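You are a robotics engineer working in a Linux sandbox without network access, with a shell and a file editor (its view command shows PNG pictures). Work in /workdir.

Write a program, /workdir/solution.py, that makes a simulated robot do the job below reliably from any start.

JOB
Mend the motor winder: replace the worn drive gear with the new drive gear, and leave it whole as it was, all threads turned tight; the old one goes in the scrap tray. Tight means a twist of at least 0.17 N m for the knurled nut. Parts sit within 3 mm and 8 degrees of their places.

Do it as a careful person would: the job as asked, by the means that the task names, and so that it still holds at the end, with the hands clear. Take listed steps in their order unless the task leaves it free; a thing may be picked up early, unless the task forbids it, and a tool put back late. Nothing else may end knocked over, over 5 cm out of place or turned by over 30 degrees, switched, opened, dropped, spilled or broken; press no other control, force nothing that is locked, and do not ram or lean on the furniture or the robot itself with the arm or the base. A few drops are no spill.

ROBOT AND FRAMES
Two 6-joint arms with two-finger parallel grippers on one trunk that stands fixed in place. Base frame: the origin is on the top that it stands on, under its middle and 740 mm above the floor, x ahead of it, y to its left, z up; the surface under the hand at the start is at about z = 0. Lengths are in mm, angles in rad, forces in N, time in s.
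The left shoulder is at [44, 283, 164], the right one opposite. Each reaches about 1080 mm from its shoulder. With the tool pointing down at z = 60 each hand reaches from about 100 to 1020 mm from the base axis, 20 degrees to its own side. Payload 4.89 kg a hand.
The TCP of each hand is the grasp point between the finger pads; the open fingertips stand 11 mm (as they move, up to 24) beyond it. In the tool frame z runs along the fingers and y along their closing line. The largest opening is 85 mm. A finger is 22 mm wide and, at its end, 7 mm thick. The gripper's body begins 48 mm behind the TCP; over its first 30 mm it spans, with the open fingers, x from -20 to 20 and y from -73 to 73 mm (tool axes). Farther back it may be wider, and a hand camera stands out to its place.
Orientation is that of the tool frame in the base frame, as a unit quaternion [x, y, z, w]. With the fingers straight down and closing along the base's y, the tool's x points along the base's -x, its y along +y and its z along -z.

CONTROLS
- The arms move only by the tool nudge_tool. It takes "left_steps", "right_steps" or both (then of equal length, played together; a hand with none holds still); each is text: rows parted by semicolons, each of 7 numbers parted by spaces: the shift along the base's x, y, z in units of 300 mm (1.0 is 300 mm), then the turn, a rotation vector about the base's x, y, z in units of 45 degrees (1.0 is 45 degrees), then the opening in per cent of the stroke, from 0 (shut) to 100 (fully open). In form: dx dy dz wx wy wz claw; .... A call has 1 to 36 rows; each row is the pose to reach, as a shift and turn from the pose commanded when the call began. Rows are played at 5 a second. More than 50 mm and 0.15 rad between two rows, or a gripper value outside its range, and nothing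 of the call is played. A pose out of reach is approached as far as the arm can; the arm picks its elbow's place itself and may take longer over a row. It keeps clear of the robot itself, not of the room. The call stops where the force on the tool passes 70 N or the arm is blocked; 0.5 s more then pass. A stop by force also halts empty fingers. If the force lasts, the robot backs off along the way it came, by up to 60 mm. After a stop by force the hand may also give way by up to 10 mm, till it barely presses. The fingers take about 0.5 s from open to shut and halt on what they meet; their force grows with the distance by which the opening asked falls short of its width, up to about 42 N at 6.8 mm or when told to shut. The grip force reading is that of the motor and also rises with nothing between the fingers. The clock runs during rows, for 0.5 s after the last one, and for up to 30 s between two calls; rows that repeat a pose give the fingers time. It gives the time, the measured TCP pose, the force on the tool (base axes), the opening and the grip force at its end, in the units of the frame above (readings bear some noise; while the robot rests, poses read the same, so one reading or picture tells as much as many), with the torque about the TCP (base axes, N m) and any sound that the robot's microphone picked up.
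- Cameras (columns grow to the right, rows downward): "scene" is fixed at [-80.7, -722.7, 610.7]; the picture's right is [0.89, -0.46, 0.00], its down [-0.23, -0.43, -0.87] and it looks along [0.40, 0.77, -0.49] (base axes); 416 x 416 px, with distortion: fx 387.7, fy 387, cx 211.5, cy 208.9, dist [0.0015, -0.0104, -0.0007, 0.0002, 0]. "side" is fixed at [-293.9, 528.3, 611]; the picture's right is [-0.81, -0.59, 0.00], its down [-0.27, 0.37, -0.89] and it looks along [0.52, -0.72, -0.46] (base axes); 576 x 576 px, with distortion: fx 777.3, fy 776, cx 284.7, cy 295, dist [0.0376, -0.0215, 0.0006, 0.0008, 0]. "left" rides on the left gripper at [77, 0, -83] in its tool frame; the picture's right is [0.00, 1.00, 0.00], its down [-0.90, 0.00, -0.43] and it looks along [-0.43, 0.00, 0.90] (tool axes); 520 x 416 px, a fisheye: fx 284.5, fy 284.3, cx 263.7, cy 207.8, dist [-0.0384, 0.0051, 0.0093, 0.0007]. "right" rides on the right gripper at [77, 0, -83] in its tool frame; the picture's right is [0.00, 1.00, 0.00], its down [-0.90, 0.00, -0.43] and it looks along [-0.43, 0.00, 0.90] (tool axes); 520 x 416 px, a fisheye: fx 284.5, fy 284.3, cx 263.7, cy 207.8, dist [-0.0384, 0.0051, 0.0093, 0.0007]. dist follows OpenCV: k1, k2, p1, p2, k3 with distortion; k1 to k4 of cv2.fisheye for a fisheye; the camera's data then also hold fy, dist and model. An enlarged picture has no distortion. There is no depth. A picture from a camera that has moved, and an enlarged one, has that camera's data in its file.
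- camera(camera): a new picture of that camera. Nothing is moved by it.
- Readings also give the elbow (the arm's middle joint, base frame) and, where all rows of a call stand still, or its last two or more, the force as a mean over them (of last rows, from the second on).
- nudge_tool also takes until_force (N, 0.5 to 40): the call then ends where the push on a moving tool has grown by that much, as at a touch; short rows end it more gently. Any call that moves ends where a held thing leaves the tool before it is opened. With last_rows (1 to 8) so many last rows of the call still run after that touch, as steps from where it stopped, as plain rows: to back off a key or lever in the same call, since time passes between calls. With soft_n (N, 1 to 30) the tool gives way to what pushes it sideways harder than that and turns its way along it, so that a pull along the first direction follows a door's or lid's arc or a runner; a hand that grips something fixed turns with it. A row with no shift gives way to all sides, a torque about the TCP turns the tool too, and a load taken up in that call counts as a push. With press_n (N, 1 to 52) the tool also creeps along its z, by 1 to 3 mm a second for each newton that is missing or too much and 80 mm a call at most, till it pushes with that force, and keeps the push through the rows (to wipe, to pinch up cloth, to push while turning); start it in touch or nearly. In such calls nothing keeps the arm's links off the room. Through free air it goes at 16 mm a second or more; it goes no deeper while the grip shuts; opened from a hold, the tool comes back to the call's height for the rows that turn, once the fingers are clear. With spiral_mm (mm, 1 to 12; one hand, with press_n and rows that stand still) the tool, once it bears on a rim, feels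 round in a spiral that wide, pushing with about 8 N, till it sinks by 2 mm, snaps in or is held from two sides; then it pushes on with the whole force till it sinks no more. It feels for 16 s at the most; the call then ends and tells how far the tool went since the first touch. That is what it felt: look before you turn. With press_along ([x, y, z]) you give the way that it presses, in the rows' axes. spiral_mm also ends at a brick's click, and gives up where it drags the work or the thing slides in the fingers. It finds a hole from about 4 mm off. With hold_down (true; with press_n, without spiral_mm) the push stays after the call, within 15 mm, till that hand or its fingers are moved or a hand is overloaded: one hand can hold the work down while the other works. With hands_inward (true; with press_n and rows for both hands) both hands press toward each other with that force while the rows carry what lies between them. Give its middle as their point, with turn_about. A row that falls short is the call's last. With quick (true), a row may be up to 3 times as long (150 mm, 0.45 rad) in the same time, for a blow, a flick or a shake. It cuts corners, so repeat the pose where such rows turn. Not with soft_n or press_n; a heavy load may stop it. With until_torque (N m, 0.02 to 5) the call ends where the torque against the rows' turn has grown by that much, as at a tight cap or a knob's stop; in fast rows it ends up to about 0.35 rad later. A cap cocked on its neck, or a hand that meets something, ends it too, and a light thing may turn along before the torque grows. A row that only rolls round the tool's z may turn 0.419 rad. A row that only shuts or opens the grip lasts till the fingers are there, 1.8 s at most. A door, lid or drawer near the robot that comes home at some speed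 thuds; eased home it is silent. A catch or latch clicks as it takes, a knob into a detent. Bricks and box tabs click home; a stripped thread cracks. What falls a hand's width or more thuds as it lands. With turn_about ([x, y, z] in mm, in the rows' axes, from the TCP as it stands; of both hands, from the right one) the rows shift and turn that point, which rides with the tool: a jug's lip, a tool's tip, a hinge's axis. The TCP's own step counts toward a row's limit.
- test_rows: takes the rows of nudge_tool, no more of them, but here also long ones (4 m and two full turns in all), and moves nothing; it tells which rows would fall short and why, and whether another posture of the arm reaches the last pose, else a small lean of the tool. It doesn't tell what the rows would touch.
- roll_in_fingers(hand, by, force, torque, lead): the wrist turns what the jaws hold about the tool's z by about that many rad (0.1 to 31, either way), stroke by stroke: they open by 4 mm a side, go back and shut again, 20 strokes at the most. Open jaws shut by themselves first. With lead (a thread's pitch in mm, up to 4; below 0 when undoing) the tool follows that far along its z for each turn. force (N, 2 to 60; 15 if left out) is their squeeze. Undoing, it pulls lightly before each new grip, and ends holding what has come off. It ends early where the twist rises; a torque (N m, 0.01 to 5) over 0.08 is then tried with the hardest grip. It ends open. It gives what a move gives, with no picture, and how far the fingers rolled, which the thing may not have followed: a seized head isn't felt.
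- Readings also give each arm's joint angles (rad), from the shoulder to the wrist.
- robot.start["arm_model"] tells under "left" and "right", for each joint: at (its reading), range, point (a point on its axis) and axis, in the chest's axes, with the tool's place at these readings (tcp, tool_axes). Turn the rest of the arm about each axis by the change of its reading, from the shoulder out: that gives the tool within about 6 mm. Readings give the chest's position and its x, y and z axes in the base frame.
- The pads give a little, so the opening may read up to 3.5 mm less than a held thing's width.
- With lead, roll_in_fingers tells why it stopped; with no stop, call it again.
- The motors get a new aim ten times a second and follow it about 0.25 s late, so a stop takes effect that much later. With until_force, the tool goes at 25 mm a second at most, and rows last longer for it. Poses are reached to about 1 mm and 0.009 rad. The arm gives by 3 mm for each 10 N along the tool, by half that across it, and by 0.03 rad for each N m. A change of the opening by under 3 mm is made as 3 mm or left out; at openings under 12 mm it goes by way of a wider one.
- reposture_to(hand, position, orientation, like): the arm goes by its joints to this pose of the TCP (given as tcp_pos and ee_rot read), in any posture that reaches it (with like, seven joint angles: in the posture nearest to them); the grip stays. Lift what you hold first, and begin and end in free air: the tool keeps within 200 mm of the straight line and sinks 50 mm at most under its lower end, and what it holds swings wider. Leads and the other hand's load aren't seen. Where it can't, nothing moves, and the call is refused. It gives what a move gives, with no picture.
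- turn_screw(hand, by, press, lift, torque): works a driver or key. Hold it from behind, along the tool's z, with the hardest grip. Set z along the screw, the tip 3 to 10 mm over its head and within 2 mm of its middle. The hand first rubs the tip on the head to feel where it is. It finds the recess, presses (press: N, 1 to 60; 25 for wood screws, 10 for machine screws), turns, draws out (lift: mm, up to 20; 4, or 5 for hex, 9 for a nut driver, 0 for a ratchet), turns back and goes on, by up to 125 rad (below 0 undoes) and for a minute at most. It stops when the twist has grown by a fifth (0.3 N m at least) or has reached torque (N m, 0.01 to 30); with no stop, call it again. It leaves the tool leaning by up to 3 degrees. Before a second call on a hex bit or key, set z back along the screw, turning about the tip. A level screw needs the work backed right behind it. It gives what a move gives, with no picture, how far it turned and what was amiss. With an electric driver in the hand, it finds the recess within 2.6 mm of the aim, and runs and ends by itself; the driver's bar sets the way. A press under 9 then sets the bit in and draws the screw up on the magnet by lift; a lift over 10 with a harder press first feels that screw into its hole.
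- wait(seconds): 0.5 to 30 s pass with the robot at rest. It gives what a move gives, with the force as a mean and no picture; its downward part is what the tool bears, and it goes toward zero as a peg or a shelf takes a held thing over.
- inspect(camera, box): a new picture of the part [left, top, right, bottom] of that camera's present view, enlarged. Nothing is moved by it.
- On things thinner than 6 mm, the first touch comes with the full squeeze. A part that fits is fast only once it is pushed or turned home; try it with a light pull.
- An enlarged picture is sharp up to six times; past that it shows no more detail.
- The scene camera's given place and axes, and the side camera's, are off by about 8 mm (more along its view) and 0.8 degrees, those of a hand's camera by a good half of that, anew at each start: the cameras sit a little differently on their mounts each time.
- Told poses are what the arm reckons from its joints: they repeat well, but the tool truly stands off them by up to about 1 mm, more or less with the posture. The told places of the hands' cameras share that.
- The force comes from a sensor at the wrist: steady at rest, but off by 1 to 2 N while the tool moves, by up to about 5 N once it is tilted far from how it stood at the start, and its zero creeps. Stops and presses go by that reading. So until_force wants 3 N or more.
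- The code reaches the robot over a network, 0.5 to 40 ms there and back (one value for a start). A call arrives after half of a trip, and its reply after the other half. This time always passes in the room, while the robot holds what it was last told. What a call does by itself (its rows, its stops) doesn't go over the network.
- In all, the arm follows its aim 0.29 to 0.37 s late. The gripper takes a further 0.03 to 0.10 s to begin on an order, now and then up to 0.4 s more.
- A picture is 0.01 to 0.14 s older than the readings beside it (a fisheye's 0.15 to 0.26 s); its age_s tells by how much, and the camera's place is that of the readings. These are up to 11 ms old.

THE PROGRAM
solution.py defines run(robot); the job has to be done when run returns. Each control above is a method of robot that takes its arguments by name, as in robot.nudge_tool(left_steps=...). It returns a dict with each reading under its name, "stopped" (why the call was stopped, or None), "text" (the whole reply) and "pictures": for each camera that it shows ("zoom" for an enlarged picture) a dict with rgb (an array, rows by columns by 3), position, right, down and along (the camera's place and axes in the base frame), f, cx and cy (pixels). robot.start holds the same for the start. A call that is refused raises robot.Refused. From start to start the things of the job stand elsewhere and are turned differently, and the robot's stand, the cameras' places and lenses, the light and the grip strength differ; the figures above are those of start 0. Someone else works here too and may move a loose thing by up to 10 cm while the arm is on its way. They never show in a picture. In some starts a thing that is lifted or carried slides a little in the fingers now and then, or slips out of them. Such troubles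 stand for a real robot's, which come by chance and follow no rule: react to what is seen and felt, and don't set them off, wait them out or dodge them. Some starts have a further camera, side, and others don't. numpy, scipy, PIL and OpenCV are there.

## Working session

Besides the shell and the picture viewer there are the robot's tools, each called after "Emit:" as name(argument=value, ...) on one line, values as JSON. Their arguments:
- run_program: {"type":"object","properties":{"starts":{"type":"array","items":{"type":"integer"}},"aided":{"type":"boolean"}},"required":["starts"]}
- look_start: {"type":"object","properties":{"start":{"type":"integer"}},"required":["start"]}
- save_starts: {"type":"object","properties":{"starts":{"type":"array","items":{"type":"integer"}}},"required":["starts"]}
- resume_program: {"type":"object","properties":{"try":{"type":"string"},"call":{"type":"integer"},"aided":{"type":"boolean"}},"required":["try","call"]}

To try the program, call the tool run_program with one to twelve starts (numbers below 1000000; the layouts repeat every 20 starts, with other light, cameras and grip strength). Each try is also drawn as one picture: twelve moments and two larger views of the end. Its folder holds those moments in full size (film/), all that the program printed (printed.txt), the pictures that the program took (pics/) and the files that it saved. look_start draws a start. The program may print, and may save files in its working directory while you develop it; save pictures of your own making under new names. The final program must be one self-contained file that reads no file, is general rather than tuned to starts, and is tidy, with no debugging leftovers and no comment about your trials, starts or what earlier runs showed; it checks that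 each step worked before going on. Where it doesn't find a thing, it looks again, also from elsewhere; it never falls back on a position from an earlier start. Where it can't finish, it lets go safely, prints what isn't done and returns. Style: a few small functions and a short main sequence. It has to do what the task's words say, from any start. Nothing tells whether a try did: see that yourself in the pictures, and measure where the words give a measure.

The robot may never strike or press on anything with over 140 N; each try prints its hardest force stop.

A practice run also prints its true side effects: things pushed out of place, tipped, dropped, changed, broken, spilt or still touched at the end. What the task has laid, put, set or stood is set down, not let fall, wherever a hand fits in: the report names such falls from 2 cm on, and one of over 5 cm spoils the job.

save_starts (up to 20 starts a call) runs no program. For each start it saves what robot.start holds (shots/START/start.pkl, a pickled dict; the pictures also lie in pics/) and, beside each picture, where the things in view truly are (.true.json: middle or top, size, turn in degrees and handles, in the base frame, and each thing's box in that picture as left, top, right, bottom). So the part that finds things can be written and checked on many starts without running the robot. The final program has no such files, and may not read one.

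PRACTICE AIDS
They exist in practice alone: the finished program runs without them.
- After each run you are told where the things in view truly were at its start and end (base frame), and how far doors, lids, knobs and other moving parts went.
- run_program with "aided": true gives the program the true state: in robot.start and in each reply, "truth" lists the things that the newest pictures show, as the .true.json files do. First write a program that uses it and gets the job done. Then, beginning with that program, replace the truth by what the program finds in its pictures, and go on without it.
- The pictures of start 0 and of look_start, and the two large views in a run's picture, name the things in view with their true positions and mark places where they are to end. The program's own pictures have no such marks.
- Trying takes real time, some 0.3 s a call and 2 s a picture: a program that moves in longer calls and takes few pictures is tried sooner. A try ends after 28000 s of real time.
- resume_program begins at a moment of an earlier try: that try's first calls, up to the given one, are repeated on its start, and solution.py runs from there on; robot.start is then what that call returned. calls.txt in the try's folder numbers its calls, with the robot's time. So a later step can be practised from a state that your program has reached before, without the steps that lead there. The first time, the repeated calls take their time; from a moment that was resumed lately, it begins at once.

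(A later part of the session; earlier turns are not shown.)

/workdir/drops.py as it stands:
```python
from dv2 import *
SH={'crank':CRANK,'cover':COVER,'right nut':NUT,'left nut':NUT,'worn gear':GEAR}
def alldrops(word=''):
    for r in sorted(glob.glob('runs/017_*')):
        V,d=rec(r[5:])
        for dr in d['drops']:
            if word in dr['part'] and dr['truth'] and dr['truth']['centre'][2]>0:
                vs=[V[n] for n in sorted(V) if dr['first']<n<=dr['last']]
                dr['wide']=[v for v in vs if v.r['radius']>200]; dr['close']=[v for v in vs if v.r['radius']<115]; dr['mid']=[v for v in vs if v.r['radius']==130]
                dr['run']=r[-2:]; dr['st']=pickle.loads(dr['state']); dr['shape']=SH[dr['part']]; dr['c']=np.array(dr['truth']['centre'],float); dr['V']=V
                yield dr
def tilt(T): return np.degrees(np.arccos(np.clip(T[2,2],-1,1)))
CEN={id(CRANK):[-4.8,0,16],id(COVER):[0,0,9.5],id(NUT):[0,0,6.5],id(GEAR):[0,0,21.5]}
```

View /workdir/m1.png

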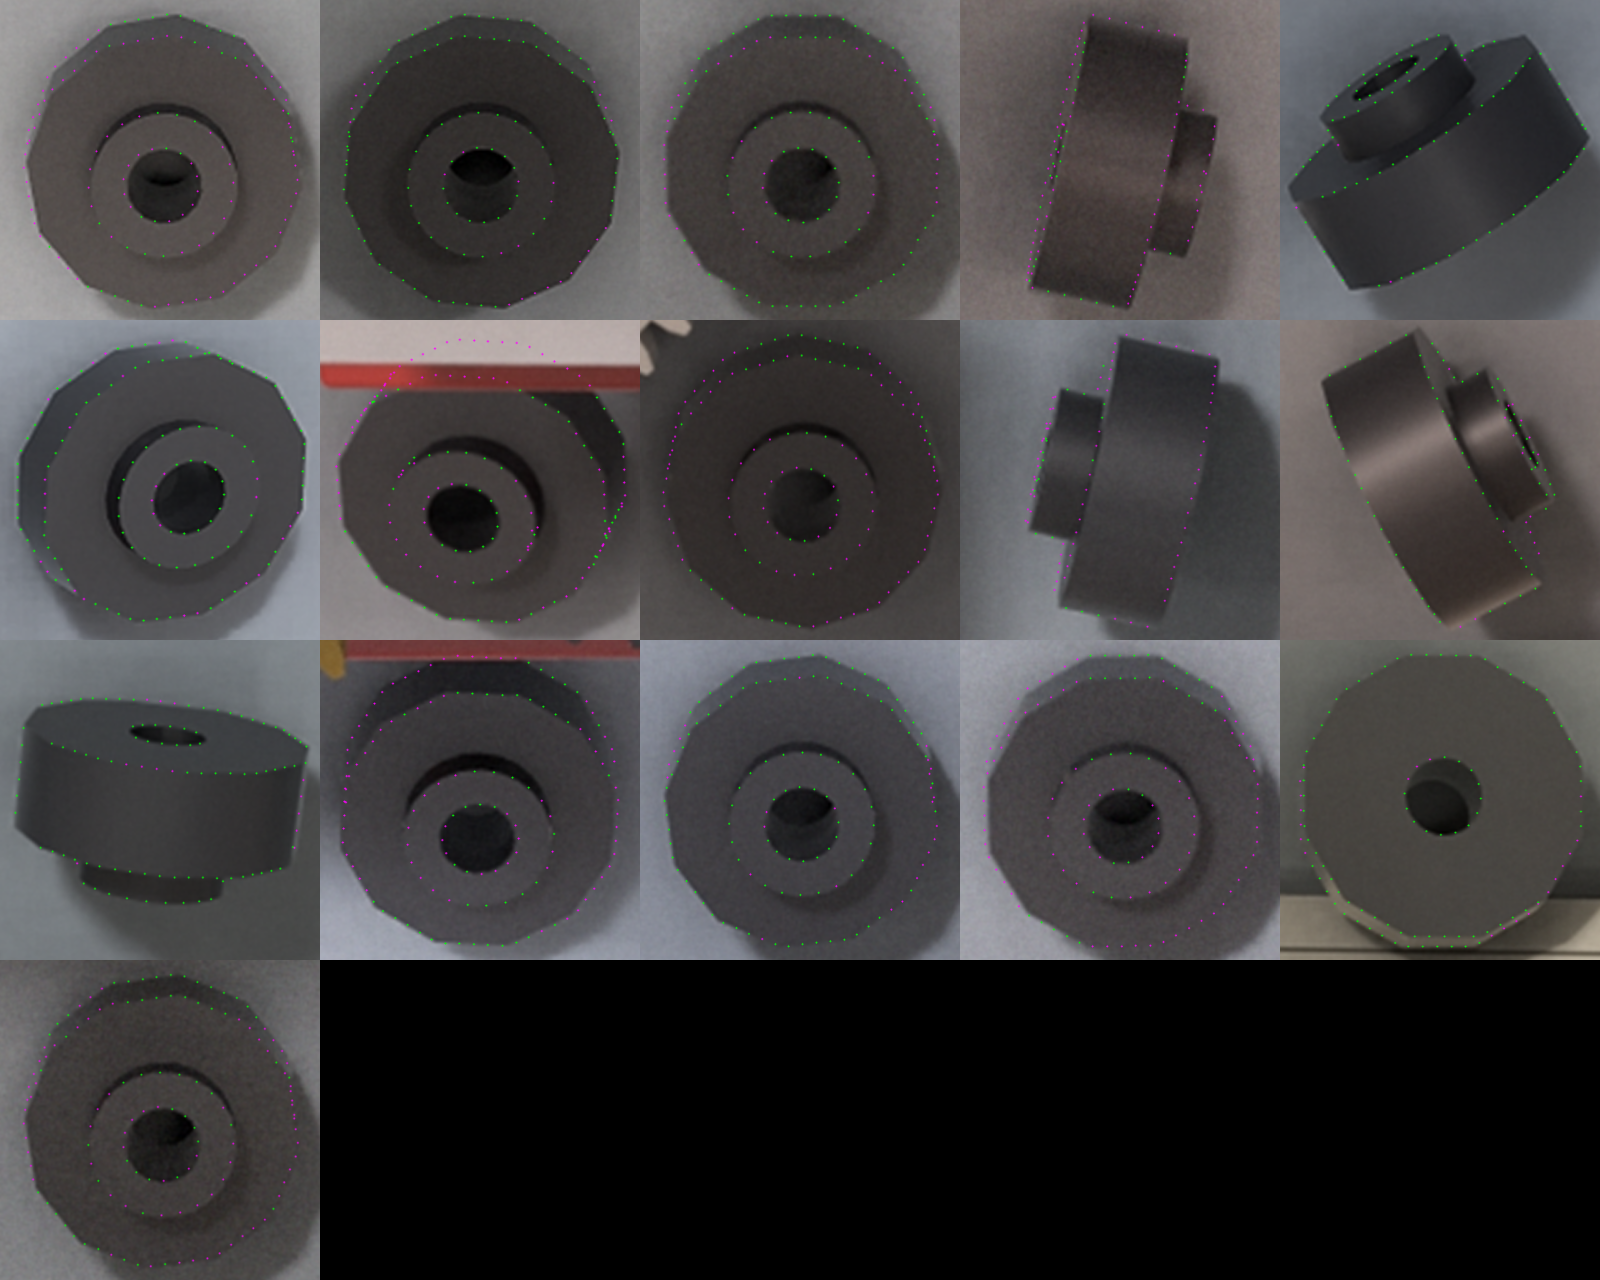

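```bash
cd /workdir && (python t6.py crank 2; cp m1.png m2.png; python t6.py gear 1; cp m1.png m4.png; python t6.py cover 1; cp m1.png m3.png) 2>&1
```

```text
40 crank 126 126 [-0.2   0.63 -0.48] [0.79 0.77 0.49] low 58.7
41 crank 180 178 [-0.14 -0.16  0.5 ] [0.9  0.67 0.79] low 48.4
42 crank 90 97 [ 0.2  -1.36 -1.56] [0.62 0.48 0.44] low -2.8
43 crank 161 161 [-0.1   0.8   0.67] [0.65 0.81 0.78] low 0.2
45 crank 0 1 [-0.43  0.27  0.11] [0.61 0.92 0.88] low -0.3
46 crank 18 18 [ 0.33 -0.39  0.54] [0.93 0.71 0.63] low 0.4
48 crank 90 90 [ 0.69  0.5  -0.19] [0.67 0.78 0.55] low -0.5
50 crank 90 90 [-0.58  0.61  0.69] [0.79 0.72 0.78] low 0.8
53 crank 90 90 [-0.4   0.54 -0.39] [0.69 0.82 0.5 ] low -0.5
55 crank 0 1 [1.21 0.15 0.18] [0.86 0.9  0.79] low -0.2
57 crank 90 90 [ 0.21 -0.07 -0.07] [0.79 0.83 0.81] low -0.1
59 crank 90 90 [ 0.57 -0.1  -1.27] [0.62 0.77 0.7 ] low -1.1
40 worn gear 114 113 [0.83 0.06 0.1 ] [0.66 0.64 0.41] low 0.2
41 worn gear 137 144 [-1.82  0.36 -3.81] [0.23 0.21 0.27] low 46.6
42 worn gear 97 97 [-0.93 -0.91  0.28] [0.44 0.57 0.61] low -0.0
43 worn gear 114 114 [-0.25  1.23  1.04] [0.68 0.6  0.7 ] low 0.5
45 worn gear 120 120 [-0.23  0.98  0.48] [0.48 0.58 0.54] low -0.1
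46 worn gear 121 121 [-0.23  0.88  0.09] [0.71 0.72 0.66] low 0.2
48 worn gear 0 4 [ 0.95 -0.56  0.06] [0.27 0.3  0.27] low -1.3
48 worn gear 122 122 [0.18 0.22 0.69] [0.59 0.69 0.62] low -1.3
50 worn gear 113 113 [0.41 0.47 1.14] [0.67 0.58 0.67] low 1.2
53 worn gear 118 119 [0.02 0.4  0.31] [0.71 0.74 0.66] low -0.4
55 worn gear 26 19 [ 2.61  1.28 -0.87] [0.27 0.22 0.22] low 0.7
57 worn gear 113 113 [-0.68 -0.04  0.76] [0.67 0.63 0.56] low 0.8
40 cover 110 107 [-1.98 -1.19 -1.16] [0.3  0.86 0.51] low -1.0
41 cover 110 107 [ 0.45  0.64 -0.51] [0.48 0.51 0.79] low -0.3
42 cover 0 0 [ 0.02  0.03 -0.32] [0.75 0.83 0.88] low 0.0
43 cover 15 14 [-0.37  0.53  1.13] [0.48 0.51 0.53] low 6.7
45 cover 13 12 [-0.34  0.44  0.14] [0.8  0.89 0.63] low -0.0
46 cover 6 6 [0.19 0.4  0.67] [0.83 0.92 0.71] low 0.1
48 cover 110 110 [-0.4   0.01 -0.82] [0.75 0.81 0.69] low -0.4
50 cover 0 0 [-0.15  0.08 -0.24] [0.75 0.91 0.7 ] low 0.2
50 cover 110 101 [-1.13 -6.21 -0.4 ] [0.94 0.94 0.37] low -1.4
53 cover 110 105 [-4.18 -2.14 -1.09] [0.58 0.9  0.48] low -1.4
55 cover 5 5 [1.1  0.58 0.64] [0.69 0.89 0.71] low 0.6
57 cover 110 110 [-0.36 -0.61  0.11] [0.75 0.91 0.79] low 0.7
59 cover 10 9 [ 0.34  0.22 -0.69] [0.56 0.57 0.89] low -0.1
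```

View /workdir/m2.png

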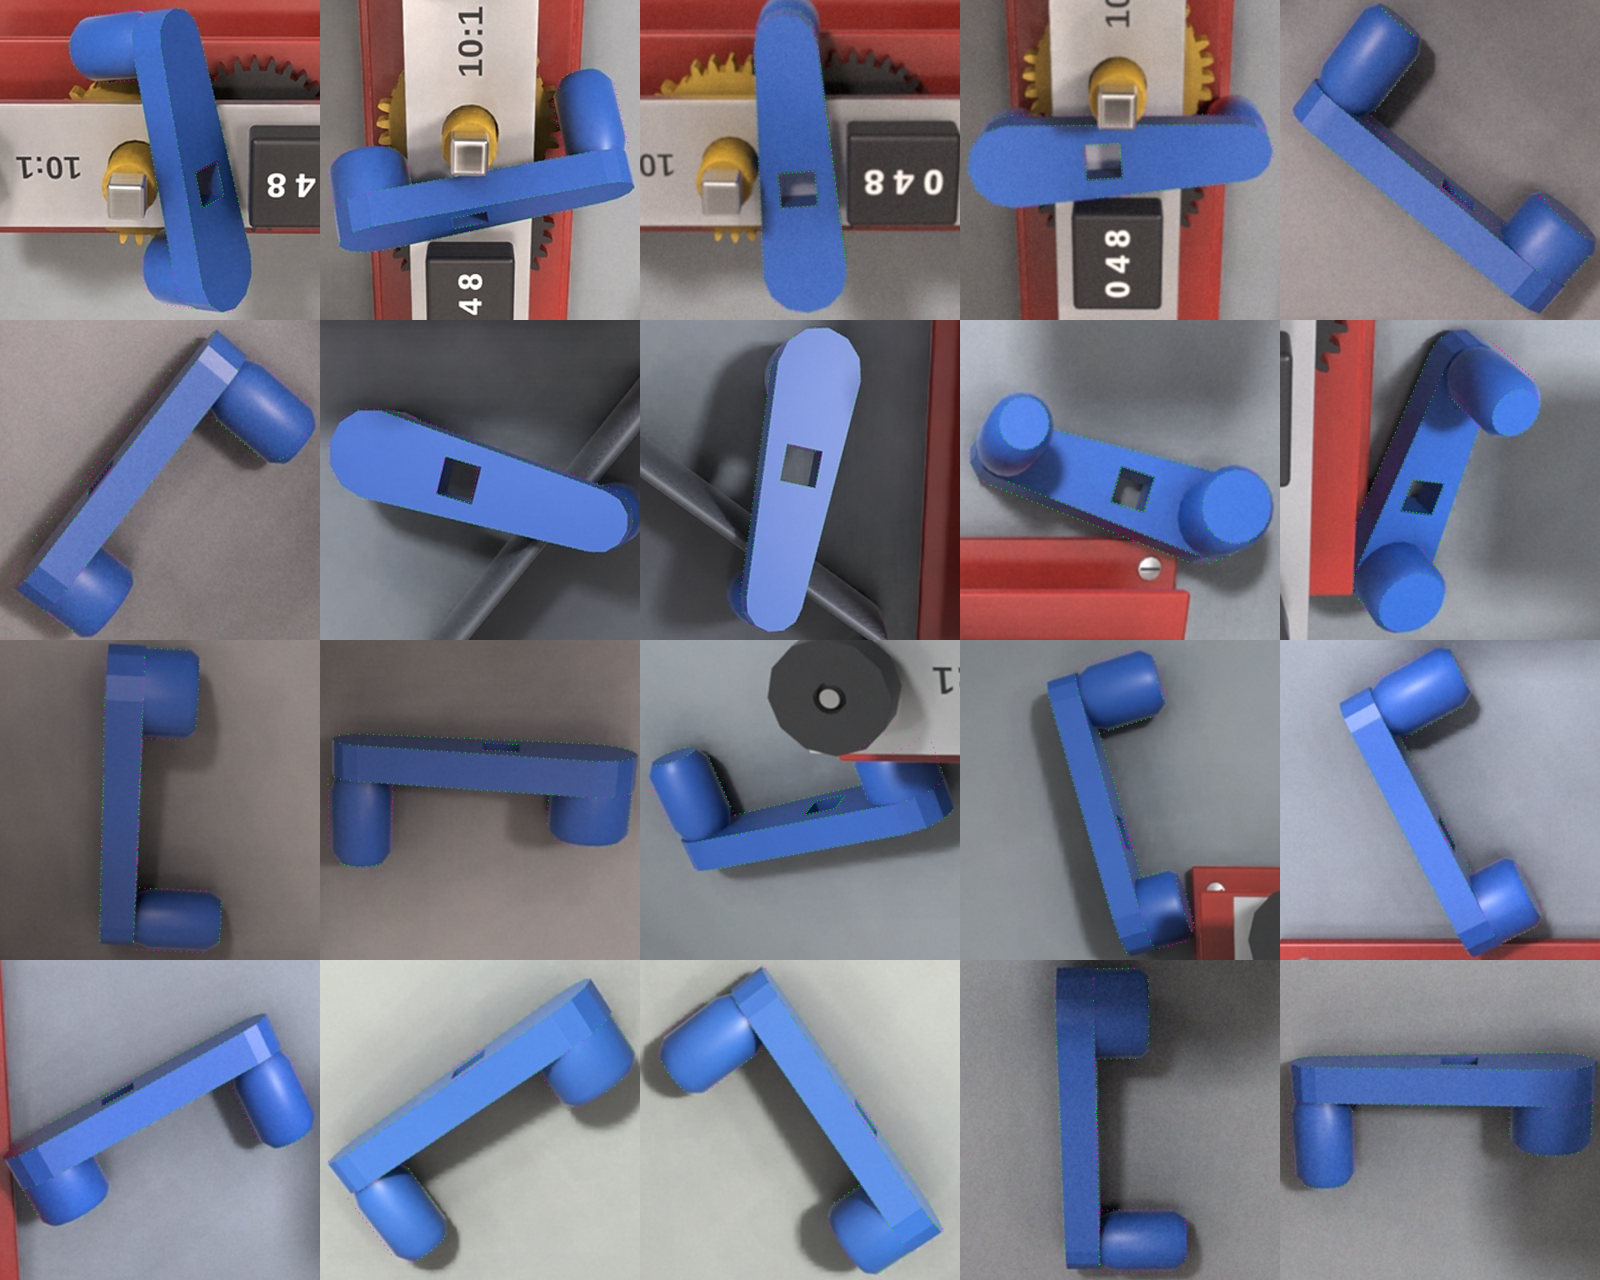

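View /workdir/m4.png

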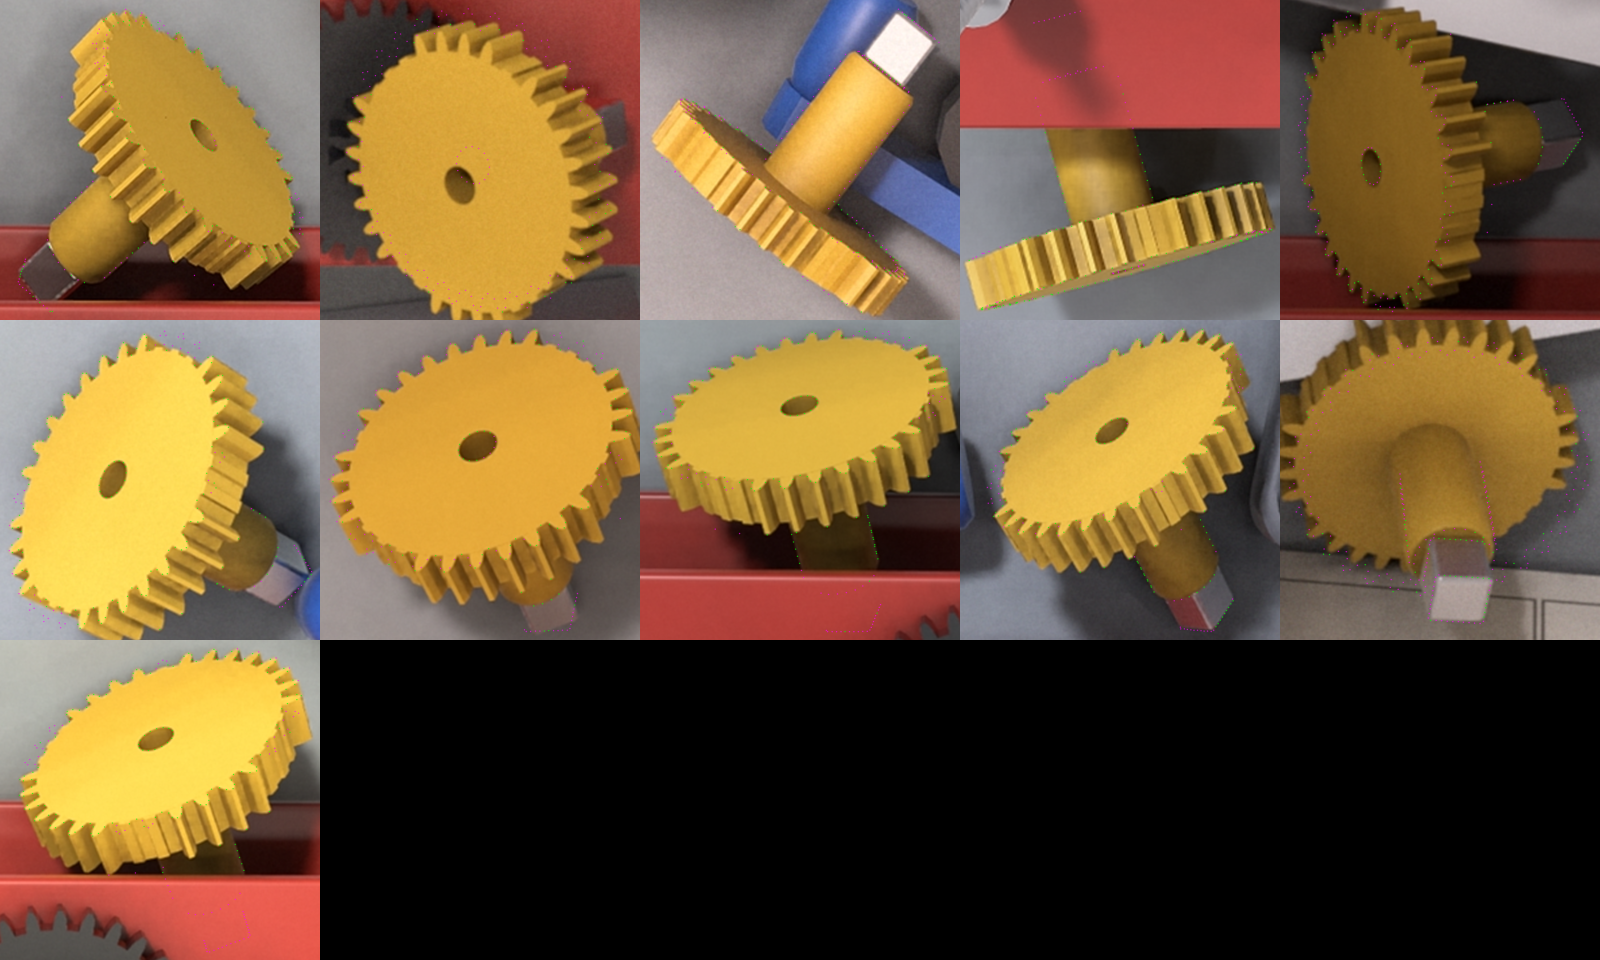

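```bash
cd /workdir && ls && cat a_vision.py
```

```text
M.pkl
a_vision.py
b_job.py
col.py
core.py
drops.py
dv.py
dv2.py
gt_cover.pkl
gt_crank.pkl
gt_gear.pkl
gt_nut.pkl
lg.sh
m1.png
m2.png
m3.png
m4.png
m_scene.png
mk.sh
mock.py
mont.py
old
pics
runs
shots
solution.py
start0
t1.py
t2.py
t3.py
t4.py
t5.py
t6.py
tab.py
tail.py
tail_drop.py
"""Swap the motor winder's worn drive gear for the new one, with the right hand and its camera.

Lengths are in mm, angles in degrees unless named otherwise, and poses are 4 x 4 matrices.
A part's frame stands at its foot, on its axis; the winder's stands on the table under its middle;
the hand's stands at the TCP with z up the wrist and the camera on its -x side.
"""
import itertools
from dataclasses import dataclass

import cv2
import numpy as np
from numpy.linalg import inv, norm
from scipy import ndimage
from scipy.optimize import least_squares
from scipy.spatial.transform import Rotation


# ---------------------------------------------------------------- poses

def motion(v):
    """The pose with the shift v[:3] and the rotation vector v[3:] (rad)."""
    T = np.eye(4)
    T[:3, :3] = cv2.Rodrigues(np.array(v[3:], float))[0]
    T[:3, 3] = v[:3]
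    return T


def pose(x=0.0, y=0.0, z=0.0, yaw=0.0):
    return motion([x, y, z, 0, 0, np.radians(yaw)])


def leaning(angle):
    return motion([0, 0, 0, 0, np.radians(angle), 0])


def rotvec(T):
    return Rotation.from_matrix(T[:3, :3]).as_rotvec()


def heading(T):
    """The yaw of T's y axis, counted within the wrist's range."""
    return (np.degrees(np.arctan2(-T[0, 1], T[1, 1])) + 135) % 360 - 135


def apply(T, points):
    return np.asarray(points) @ T[:3, :3].T + T[:3, 3]


def grid(step, x, y, z=0):
    """Shifts of up to x, y and z either way."""
    axes = [np.arange(-(half // step), half // step + 1) * step for half in (x, y, z)]
    return np.stack(np.meshgrid(*axes), -1).reshape(-1, 3)


# ---------------------------------------------------------------- shapes

@dataclass
class Shape:
    """Marks along a thing's edges, and convex solids (rows of planes) that hide them.

    A mark is a point, the edge's tangent there and, on a round side only, the way that side faces.
    """
    marks: np.ndarray
    solids: list

    @property
    def points(self):
        return self.marks[:, 0]

    def __add__(self, other):
        return Shape(np.r_[self.marks, other.marks], self.solids + other.solids)

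    def __getitem__(self, chosen):
        return Shape(self.marks[chosen], self.solids)

    def at(self, T):
        back = inv(T)
        return Shape(self.marks @ T[:3, :3].T + [T[:3, 3], [0] * 3, [0] * 3], [s @ back for s in self.solids])


def box(hx, hy, x=0.0, y=0.0):
    return np.array([[hx, hy], [-hx, hy], [-hx, -hy], [hx, -hy]]) + [x, y]


def ring(r, x=0.0, y=0.0, corners=24):
    angles = np.arange(corners) * 2 * np.pi / corners
    return np.c_[x + r * np.cos(angles), y + r * np.sin(angles)]


def edge(outline, z, step=2.0):
    """A level, closed edge."""
    marks = []
    for a, b in zip(outline, np.roll(outline, -1, 0)):
        count = max(1, int(norm(b - a) / step))
        marks += [[[*(a + (b - a) * (i + 0.5) / count), z], [*((b - a) / norm(b - a)), 0], [0] * 3]
                  for i in range(count)]
    return Shape(np.array(marks), [])


def solid(outline, low, high):
    """An upright convex prism whose edges are not looked for."""
    sides = np.roll(outline, -1, 0) - outline
    out = np.c_[sides[:, 1], -sides[:, 0]] / norm(sides, axis=1)[:, None]
    planes = np.r_[np.c_[out, 0 * out[:, 0], -(out * outline).sum(1)], [[0, 0, 1, -high], [0, 0, -1, low]]]
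    return Shape(np.zeros((0, 3, 3)), [planes])


def prism(outline, low, high, step=2.0):
    return solid(outline, low, high) + edge(outline, low, step) + edge(outline, high, step)


def rod(r, low, high, x=0.0, y=0.0):
    """An upright cylinder with the lines along its side."""
    marks = [[[x + r * c, y + r * s, z], [0, 0, 1], [c, s, 0]] for c, s in ring(1) for z in np.arange(low + 1, high, 1.5)]
    return Shape(np.array(marks), solid(ring(r, x, y), low, high).solids)


def teeth():
    radii = np.array([22.2, 23.9, 25.36, 25.36, 23.9, 22.2])
    angles = np.arange(32)[:, None] * np.pi / 16 + np.array([-1.26, -1.0, -0.52, 0.52, 1.0, 1.26]) / radii
    return np.c_[(radii * np.cos(angles)).ravel(), (radii * np.sin(angles)).ravel()]


def finger(side, opening):
    gap = opening / 2
    return (solid(box(11.5, 4.3, 0, side * (gap + 3.7)), -24, 16)
            + solid(box(14, 12, 0, side * (gap + 13)), -4, 50)
            + solid(box(20, 32, 0, side * (gap + 32)), 18, 85))


CRANK_ARM = np.r_[ring(11.05, 23.9, corners=16)[np.arange(-4, 5)], ring(7.57, -36.1, corners=16)[4:13]]
CRANK = (prism(CRANK_ARM, 0, 9, 1.5) + edge(box(4.6, 4.6), 9, 1) + edge(box(4.6, 4.6), 0, 1)
         + rod(10.7, 9, 19.7, 23.9) + solid(ring(9.1, 23.9), 9, 22.2) + edge(ring(9.1, 23.9), 22.2)
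         + rod(8.4, 9, 28.8, -36.1) + solid(ring(6.05, -36.1), 9, 32) + edge(ring(6.05, -36.1), 32))
NUT = (prism(ring(12.5, corners=12), 4, 13, 1.2) + rod(12.3, 4, 13)[slice(None)] + edge(ring(3.4, corners=16), 13)
       + rod(6.5, 0, 4) + edge(ring(6.5), 0) + edge(ring(3.4, corners=16), 0))
NUT.solids.pop(1)
COVER = prism(box(17, 82), 0, 4.7) + prism(box(11.6, 11.6, 0, 20), 4.7, 18.5)
for z in (0, 4.7):
    COVER += edge(ring(7.5, 0, -22), z) + edge(ring(3.6, 0, 72, 16), z) + edge(ring(3.6, 0, -72, 16), z)
HUB = (rod(7, 8, 33) + edge(ring(6.4), 33.2) + prism(box(4.3, 4.3), 33.2, 42.9, 0.8) + edge(ring(3.2, corners=16), 0))
GEAR = HUB + solid(ring(26), 0, 8) + edge(teeth(), 8) + edge(teeth(), 0)
BLANK = HUB + prism(ring(24, corners=48), 0, 8, 1)
TRAY = edge(box(54.7, 49.7), 29, 3) + edge(box(52.5, 47.5), 29, 3)
BODY = (prism(box(36, 92), 0, 4) + prism(box(29, 84), 41, 45) + solid(box(22, 74), 0, 41)
        + solid(ring(25, 0, 10), 46, 55))
for sx, sy in itertools.product((-1, 1), repeat=2):
    BODY += edge(ring(3.2, 28 * sx, 84 * sy, 12), 4.7)
WINDER = (BODY + GEAR[:0].at(pose(0, -22, 55)) + COVER.at(pose(0, 0, 66)) + NUT.at(pose(0, -72, 71))
          + NUT.at(pose(0, 72, 71)) + CRANK.at(pose(0, -22, 88)))


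# ---------------------------------------------------------------- seeing

@dataclass
class Mounting:
    """The camera's pose on the tool, and the small tilt between the tool's told and true axes."""
    camera: np.ndarray
    tilt: np.ndarray

    def tool(self, told):
        T = self.tilt @ told
        T[:3, 3] = told[:3, 3]
        return T


class View:
    """An enlarged picture of the hand camera, with the tool's pose and the fingers as they stood."""

    def __init__(self, picture, aim, told, opening, mounting):
        self.image = cv2.GaussianBlur(picture["rgb"].astype(np.float32), (0, 0), 0.8)
        self.f, self.centre = picture["f"], np.array([picture["cx"], picture["cy"]])
        self.aim, self.told, self.mounting = aim, told, mounting
        self.in_front = (finger(1, opening) + finger(-1, opening)).at(told)
        self.grain = np.median(norm(np.gradient(self.image, axis=1), axis=2))
        self.fields = {}

    @property
    def tool(self):
        return self.mounting.tool(self.told)

    @property
    def eye(self):
        return self.tool @ self.mounting.camera

    def project(self, points):
        p = apply(inv(self.eye), points)
        return self.f * p[..., :2] / p[..., 2:] + self.centre

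    def sample(self, points):
        """The colours at a sheet of points; not a number outside the picture."""
        uv = self.project(points).astype(np.float32)
        return cv2.remap(self.image, uv, None, cv2.INTER_LINEAR, borderValue=(np.nan,) * 3)

    def scale(self, point):
        """Pixels to a millimetre at that point."""
        return self.f / apply(inv(self.eye), point)[..., 2]

    def contrast(self, points):
        """How fast the colour changes, per millimetre, at a sheet of points."""
        smooth = cv2.GaussianBlur(np.log(self.image + 25), (0, 0), 0.7)
        slope = cv2.dilate(norm(np.dstack(np.gradient(smooth, axis=(0, 1))), axis=2), np.ones((2, 2)))
        uv = self.project(points).astype(np.float32)
        return cv2.remap(slope, uv, None, cv2.INTER_LINEAR, borderValue=np.nan) * self.scale(points)

    def normals(self, shape):
        d = self.project(shape.points + 0.1 * shape.marks[:, 1]) - self.project(shape.points)
        return np.c_[d[:, 1], -d[:, 0]] / norm(d, axis=1)[:, None]

    def open_to(self, points, solids):
        """Which of the points no solid hides."""
        free, rays = np.ones(len(points), bool), self.eye[:3, 3] - points
        for planes in solids:
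            rate = rays @ planes[:, :3].T + 1e-9
            t = -(points @ planes[:, :3].T + planes[:, 3] + 0.25) / rate
            free &= np.where(rate < 0, t, 0).max(1, initial=0) >= np.where(rate > 0, t, 1).min(1, initial=1)
        return free

    def outlines(self, shape, solids):
        """Indices of the marks that stand out as edges from here and that no solid hides."""
        rays = self.eye[:3, 3] - shape.points
        slant = abs(np.einsum("ijk,ik->ij", shape.marks[:, 1:], rays)) / norm(rays, axis=1)[:, None]
        chosen = np.flatnonzero((slant < [0.9, 0.13]).all(1))
        return chosen[self.open_to(shape.points[chosen], solids)]

    def field(self, blur):
        """Edge direction at each pixel as a double angle, about 1 long near a clear edge."""
        blur = round(max(blur, 1.0) * 2) / 2
        if blur not in self.fields:
            smooth = cv2.GaussianBlur(np.log(self.image + 25), (0, 0), blur / 2)
            gy, gx = np.gradient(smooth * blur, axis=(0, 1))
            tensor = np.dstack([(gx * gx - gy * gy).sum(2), 2 * (gx * gy).sum(2), (gx * gx + gy * gy).sum(2)])
            tensor = cv2.GaussianBlur(tensor, (0, 0), blur / 2)
            self.fields[blur] = tensor[..., :2] / (tensor[..., 2:] + 0.005)
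        return self.fields[blur]

    def match(self, shape, shifts, blur, most=120):
        """How well the shape's edges lie on the picture's after each of the shifts (blur in mm)."""
        shape = shape[self.outlines(shape, shape.solids)]
        shape = shape[::len(shape.points) // most + 1]
        n = self.normals(shape)
        uv = self.project(shape.points + shifts[:, None]).astype(np.float32)
        found = cv2.remap(self.field(blur * self.scale(shape.points.mean(0))), uv, None, cv2.INTER_LINEAR)
        return found.reshape(len(shifts), -1) @ np.c_[n[:, 0] ** 2 - n[:, 1] ** 2, 2 * n.prod(1)].ravel() / len(n)

    def edges(self, shape, reach):
        """Indices of the points in sight, the edge pixels within reach of them, normals and weights."""
        seen = self.outlines(shape, shape.solids + self.in_front.solids)
        seen = seen[(abs(self.project(shape.points[seen]) - 260) < 254).all(1)]
        if not len(seen):
            return seen, np.zeros((0, 2)), np.zeros((0, 2)), np.zeros(0)
        uv, n = self.project(shape.points[seen]), self.normals(shape[seen])
        steps = np.arange(-reach - 2, reach + 3)
        across = (uv[:, None] + steps[:, None] * n[:, None]).astype(np.float32)
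        profile = cv2.remap(self.image, across, None, cv2.INTER_LINEAR, borderMode=cv2.BORDER_REPLICATE)
        slope = norm(profile[:, 2:] - profile[:, :-2], axis=2) / 2
        before, peak, after = slope[:, :-2], slope[:, 1:-1], slope[:, 2:]
        merit = np.sqrt(peak) * (peak >= before) * (peak >= after) * np.exp(-(steps[2:-2] / (reach + 0.7)) ** 2)
        best = np.arange(len(seen)), merit.argmax(1)
        bend = np.minimum(before + after - 2 * peak, -1e-6)[best]
        offset = steps[2:-2][best[1]] + np.clip((before - after)[best] / (2 * bend), -0.5, 0.5)
        weight = np.clip((peak[best] - 2 * self.grain) / (3 + 3 * self.grain), 0, 1) * (merit[best] > 0)
        return seen, uv + offset[:, None] * n, n, weight

    def misses(self, points, edges):
        seen, found, n, weight = edges
        return weight * ((self.project(points[seen]) - found) * n).sum(1)

    def agreement(self, shape):
        """The share of the shape's edges that the picture shows where they should be."""
        seen, found, n, weight = self.edges(shape, 2)
        off = ((self.project(shape.points[seen]) - found) * n).sum(1)
        return (np.minimum(2 * weight, 1) * np.exp(-(off / 1.2) ** 2)).sum() / max(len(seen), 40)


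def robust(misses, reach):
    """Residuals under which stray edges count for little."""
    return np.sign(misses) * np.sqrt(np.log1p((misses * 4 / reach) ** 2))


def moved(T, shape, v):
    """A shape's pose T shifted by v[:3] and turned by v[3:] (rad) about the shape's middle."""
    middle = apply(T, shape.points.mean(0))
    return pose(*middle) @ motion(v) @ pose(*-middle) @ T


def refine(views, shape, start, slack, reaches=(4, 3, 2, 2)):
    """Fit a shape's pose to the pictures; slack tells how far it may move along and about the base's axes."""
    def misses(v):
        points = apply(moved(start, shape, v * slack), shape.points)
        return np.concatenate([view.misses(points, e) for view, e in zip(views, edges)])

    v = np.zeros(6)
    for reach in reaches:
        edges = [view.edges(shape.at(moved(start, shape, v * slack)), reach) for view in views]
        v = least_squares(lambda v: np.r_[robust(misses(v), reach), 1.5 * v], v, max_nfev=8).x
    return moved(start, shape, v * slack)


def best_fit(views, shape, poses, shifts, blur, most=120):
    scores = np.array([sum(view.match(shape.at(T), shifts, blur, most) for view in views) for T in poses])
    i, j = np.unravel_index(scores.argmax(), scores.shape)
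    return pose(*shifts[j]) @ poses[i]


STANDING = np.array([3, 3, 0.02, 1e-4, 1e-4, 0.1])
FREE = np.array([3, 3, 3, 0.03, 0.03, 0.1])


def search(view, shape, outline, symmetry, near, span):
    """The likeliest upright poses of a thing within span (x, y) of near, each with its agreement."""
    size = norm(shape.points[:, :2], axis=1).max()
    turn = np.degrees(3.5 / size) if outline is shape else symmetry
    poses = [pose(*near, yaw) for yaw in np.arange(0, symmetry, turn)]
    shifts = grid(3.5, *span)
    scores = np.array([view.match(outline.at(T), shifts, 3.5, 80) for T in poses])
    found = []
    for _ in range(3):
        i, j = np.unravel_index(scores.argmax(), scores.shape)
        scores[:, norm(shifts - shifts[j], axis=1) < 12] = -1
        half = min(turn, symmetry / 2)
        turns = [pose(*shifts[j]) @ poses[i] @ pose(yaw=a) for a in np.arange(-half, half, 40 / size)]
        T = refine([view], shape, best_fit([view], shape, turns, grid(0.7, 5, 5), 0.6, 400), STANDING)
        found.append((view.agreement(shape.at(T)), T))
    return found


def track(view, shape, guess, slack, span):
    """A thing's pose within the span and a few degrees of the guess, with its agreement."""
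    size = norm(shape.points[:, :2], axis=1).max()
    turns = [guess @ pose(yaw=a) for a in np.arange(-5, 6) * 35 / size]
    T = refine([view], shape, best_fit([view], shape, turns, grid(0.5, span, span), 0.5, 300), slack, (6, 4, 3, 2))
    return view.agreement(shape.at(T)), T


def squared(view, gear):
    """The gear's pose turned by whole teeth till its axes lie along the square on its top."""
    sheet = grid(0.125, 6, 6).reshape(97, 97, 3)
    gy, gx = np.gradient(np.nan_to_num(view.sample(apply(gear, sheet + [0, 0, 42.7]))), axis=(0, 1))
    slope = (gx + 1j * gy)[abs(norm(sheet, axis=2) - 4.6) < 1.2]
    turn = np.degrees(np.angle((slope ** 4 / (abs(slope) ** 2.5 + 1e-6)).sum())) / 4
    return gear @ pose(yaw=round(turn / 11.25) * 11.25)


def calibrate(views, rough):
    """Set the views' mounting so that they agree on the winder, and return the winder's pose."""
    mounting, told = views[0].mounting, views[0].mounting.camera
    edges = []
    for view in views:
        turns = [rough @ pose(yaw=a) for a in np.arange(-4.5, 5, 1.5)]
        apparent = best_fit([view], WINDER, turns, grid(2, 26, 26), 2, 200)
        apparent = best_fit([view], WINDER, [apparent], grid(2, 16, 16, 24), 1.5, 200)
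        edges.append(view.edges(WINDER.at(refine([view], WINDER, apparent, 3 * FREE, (8, 6, 4, 3, 2))), 2))

    def assume(v):
        mounting.camera = told @ motion([*8 * v[:3], *0.02 * v[3:6]])
        mounting.tilt = motion([0, 0, 0, *0.005 * v[6:8], 0])
        return rough @ pose(*20 * v[8:10], 0, 10 * v[10])

    def misses(v):
        points = apply(assume(v), WINDER.points)
        return np.concatenate([view.misses(points, e) for view, e in zip(views, edges)])

    v = least_squares(lambda v: np.r_[misses(v), v], np.zeros(11), loss="soft_l1").x
    for reach in (4, 3, 2, 2):
        winder = WINDER.at(assume(v))
        edges = [view.edges(winder, reach) for view in views]
        v = least_squares(lambda v: np.r_[robust(misses(v), reach), v], v, max_nfev=10).x
    return assume(v)
```

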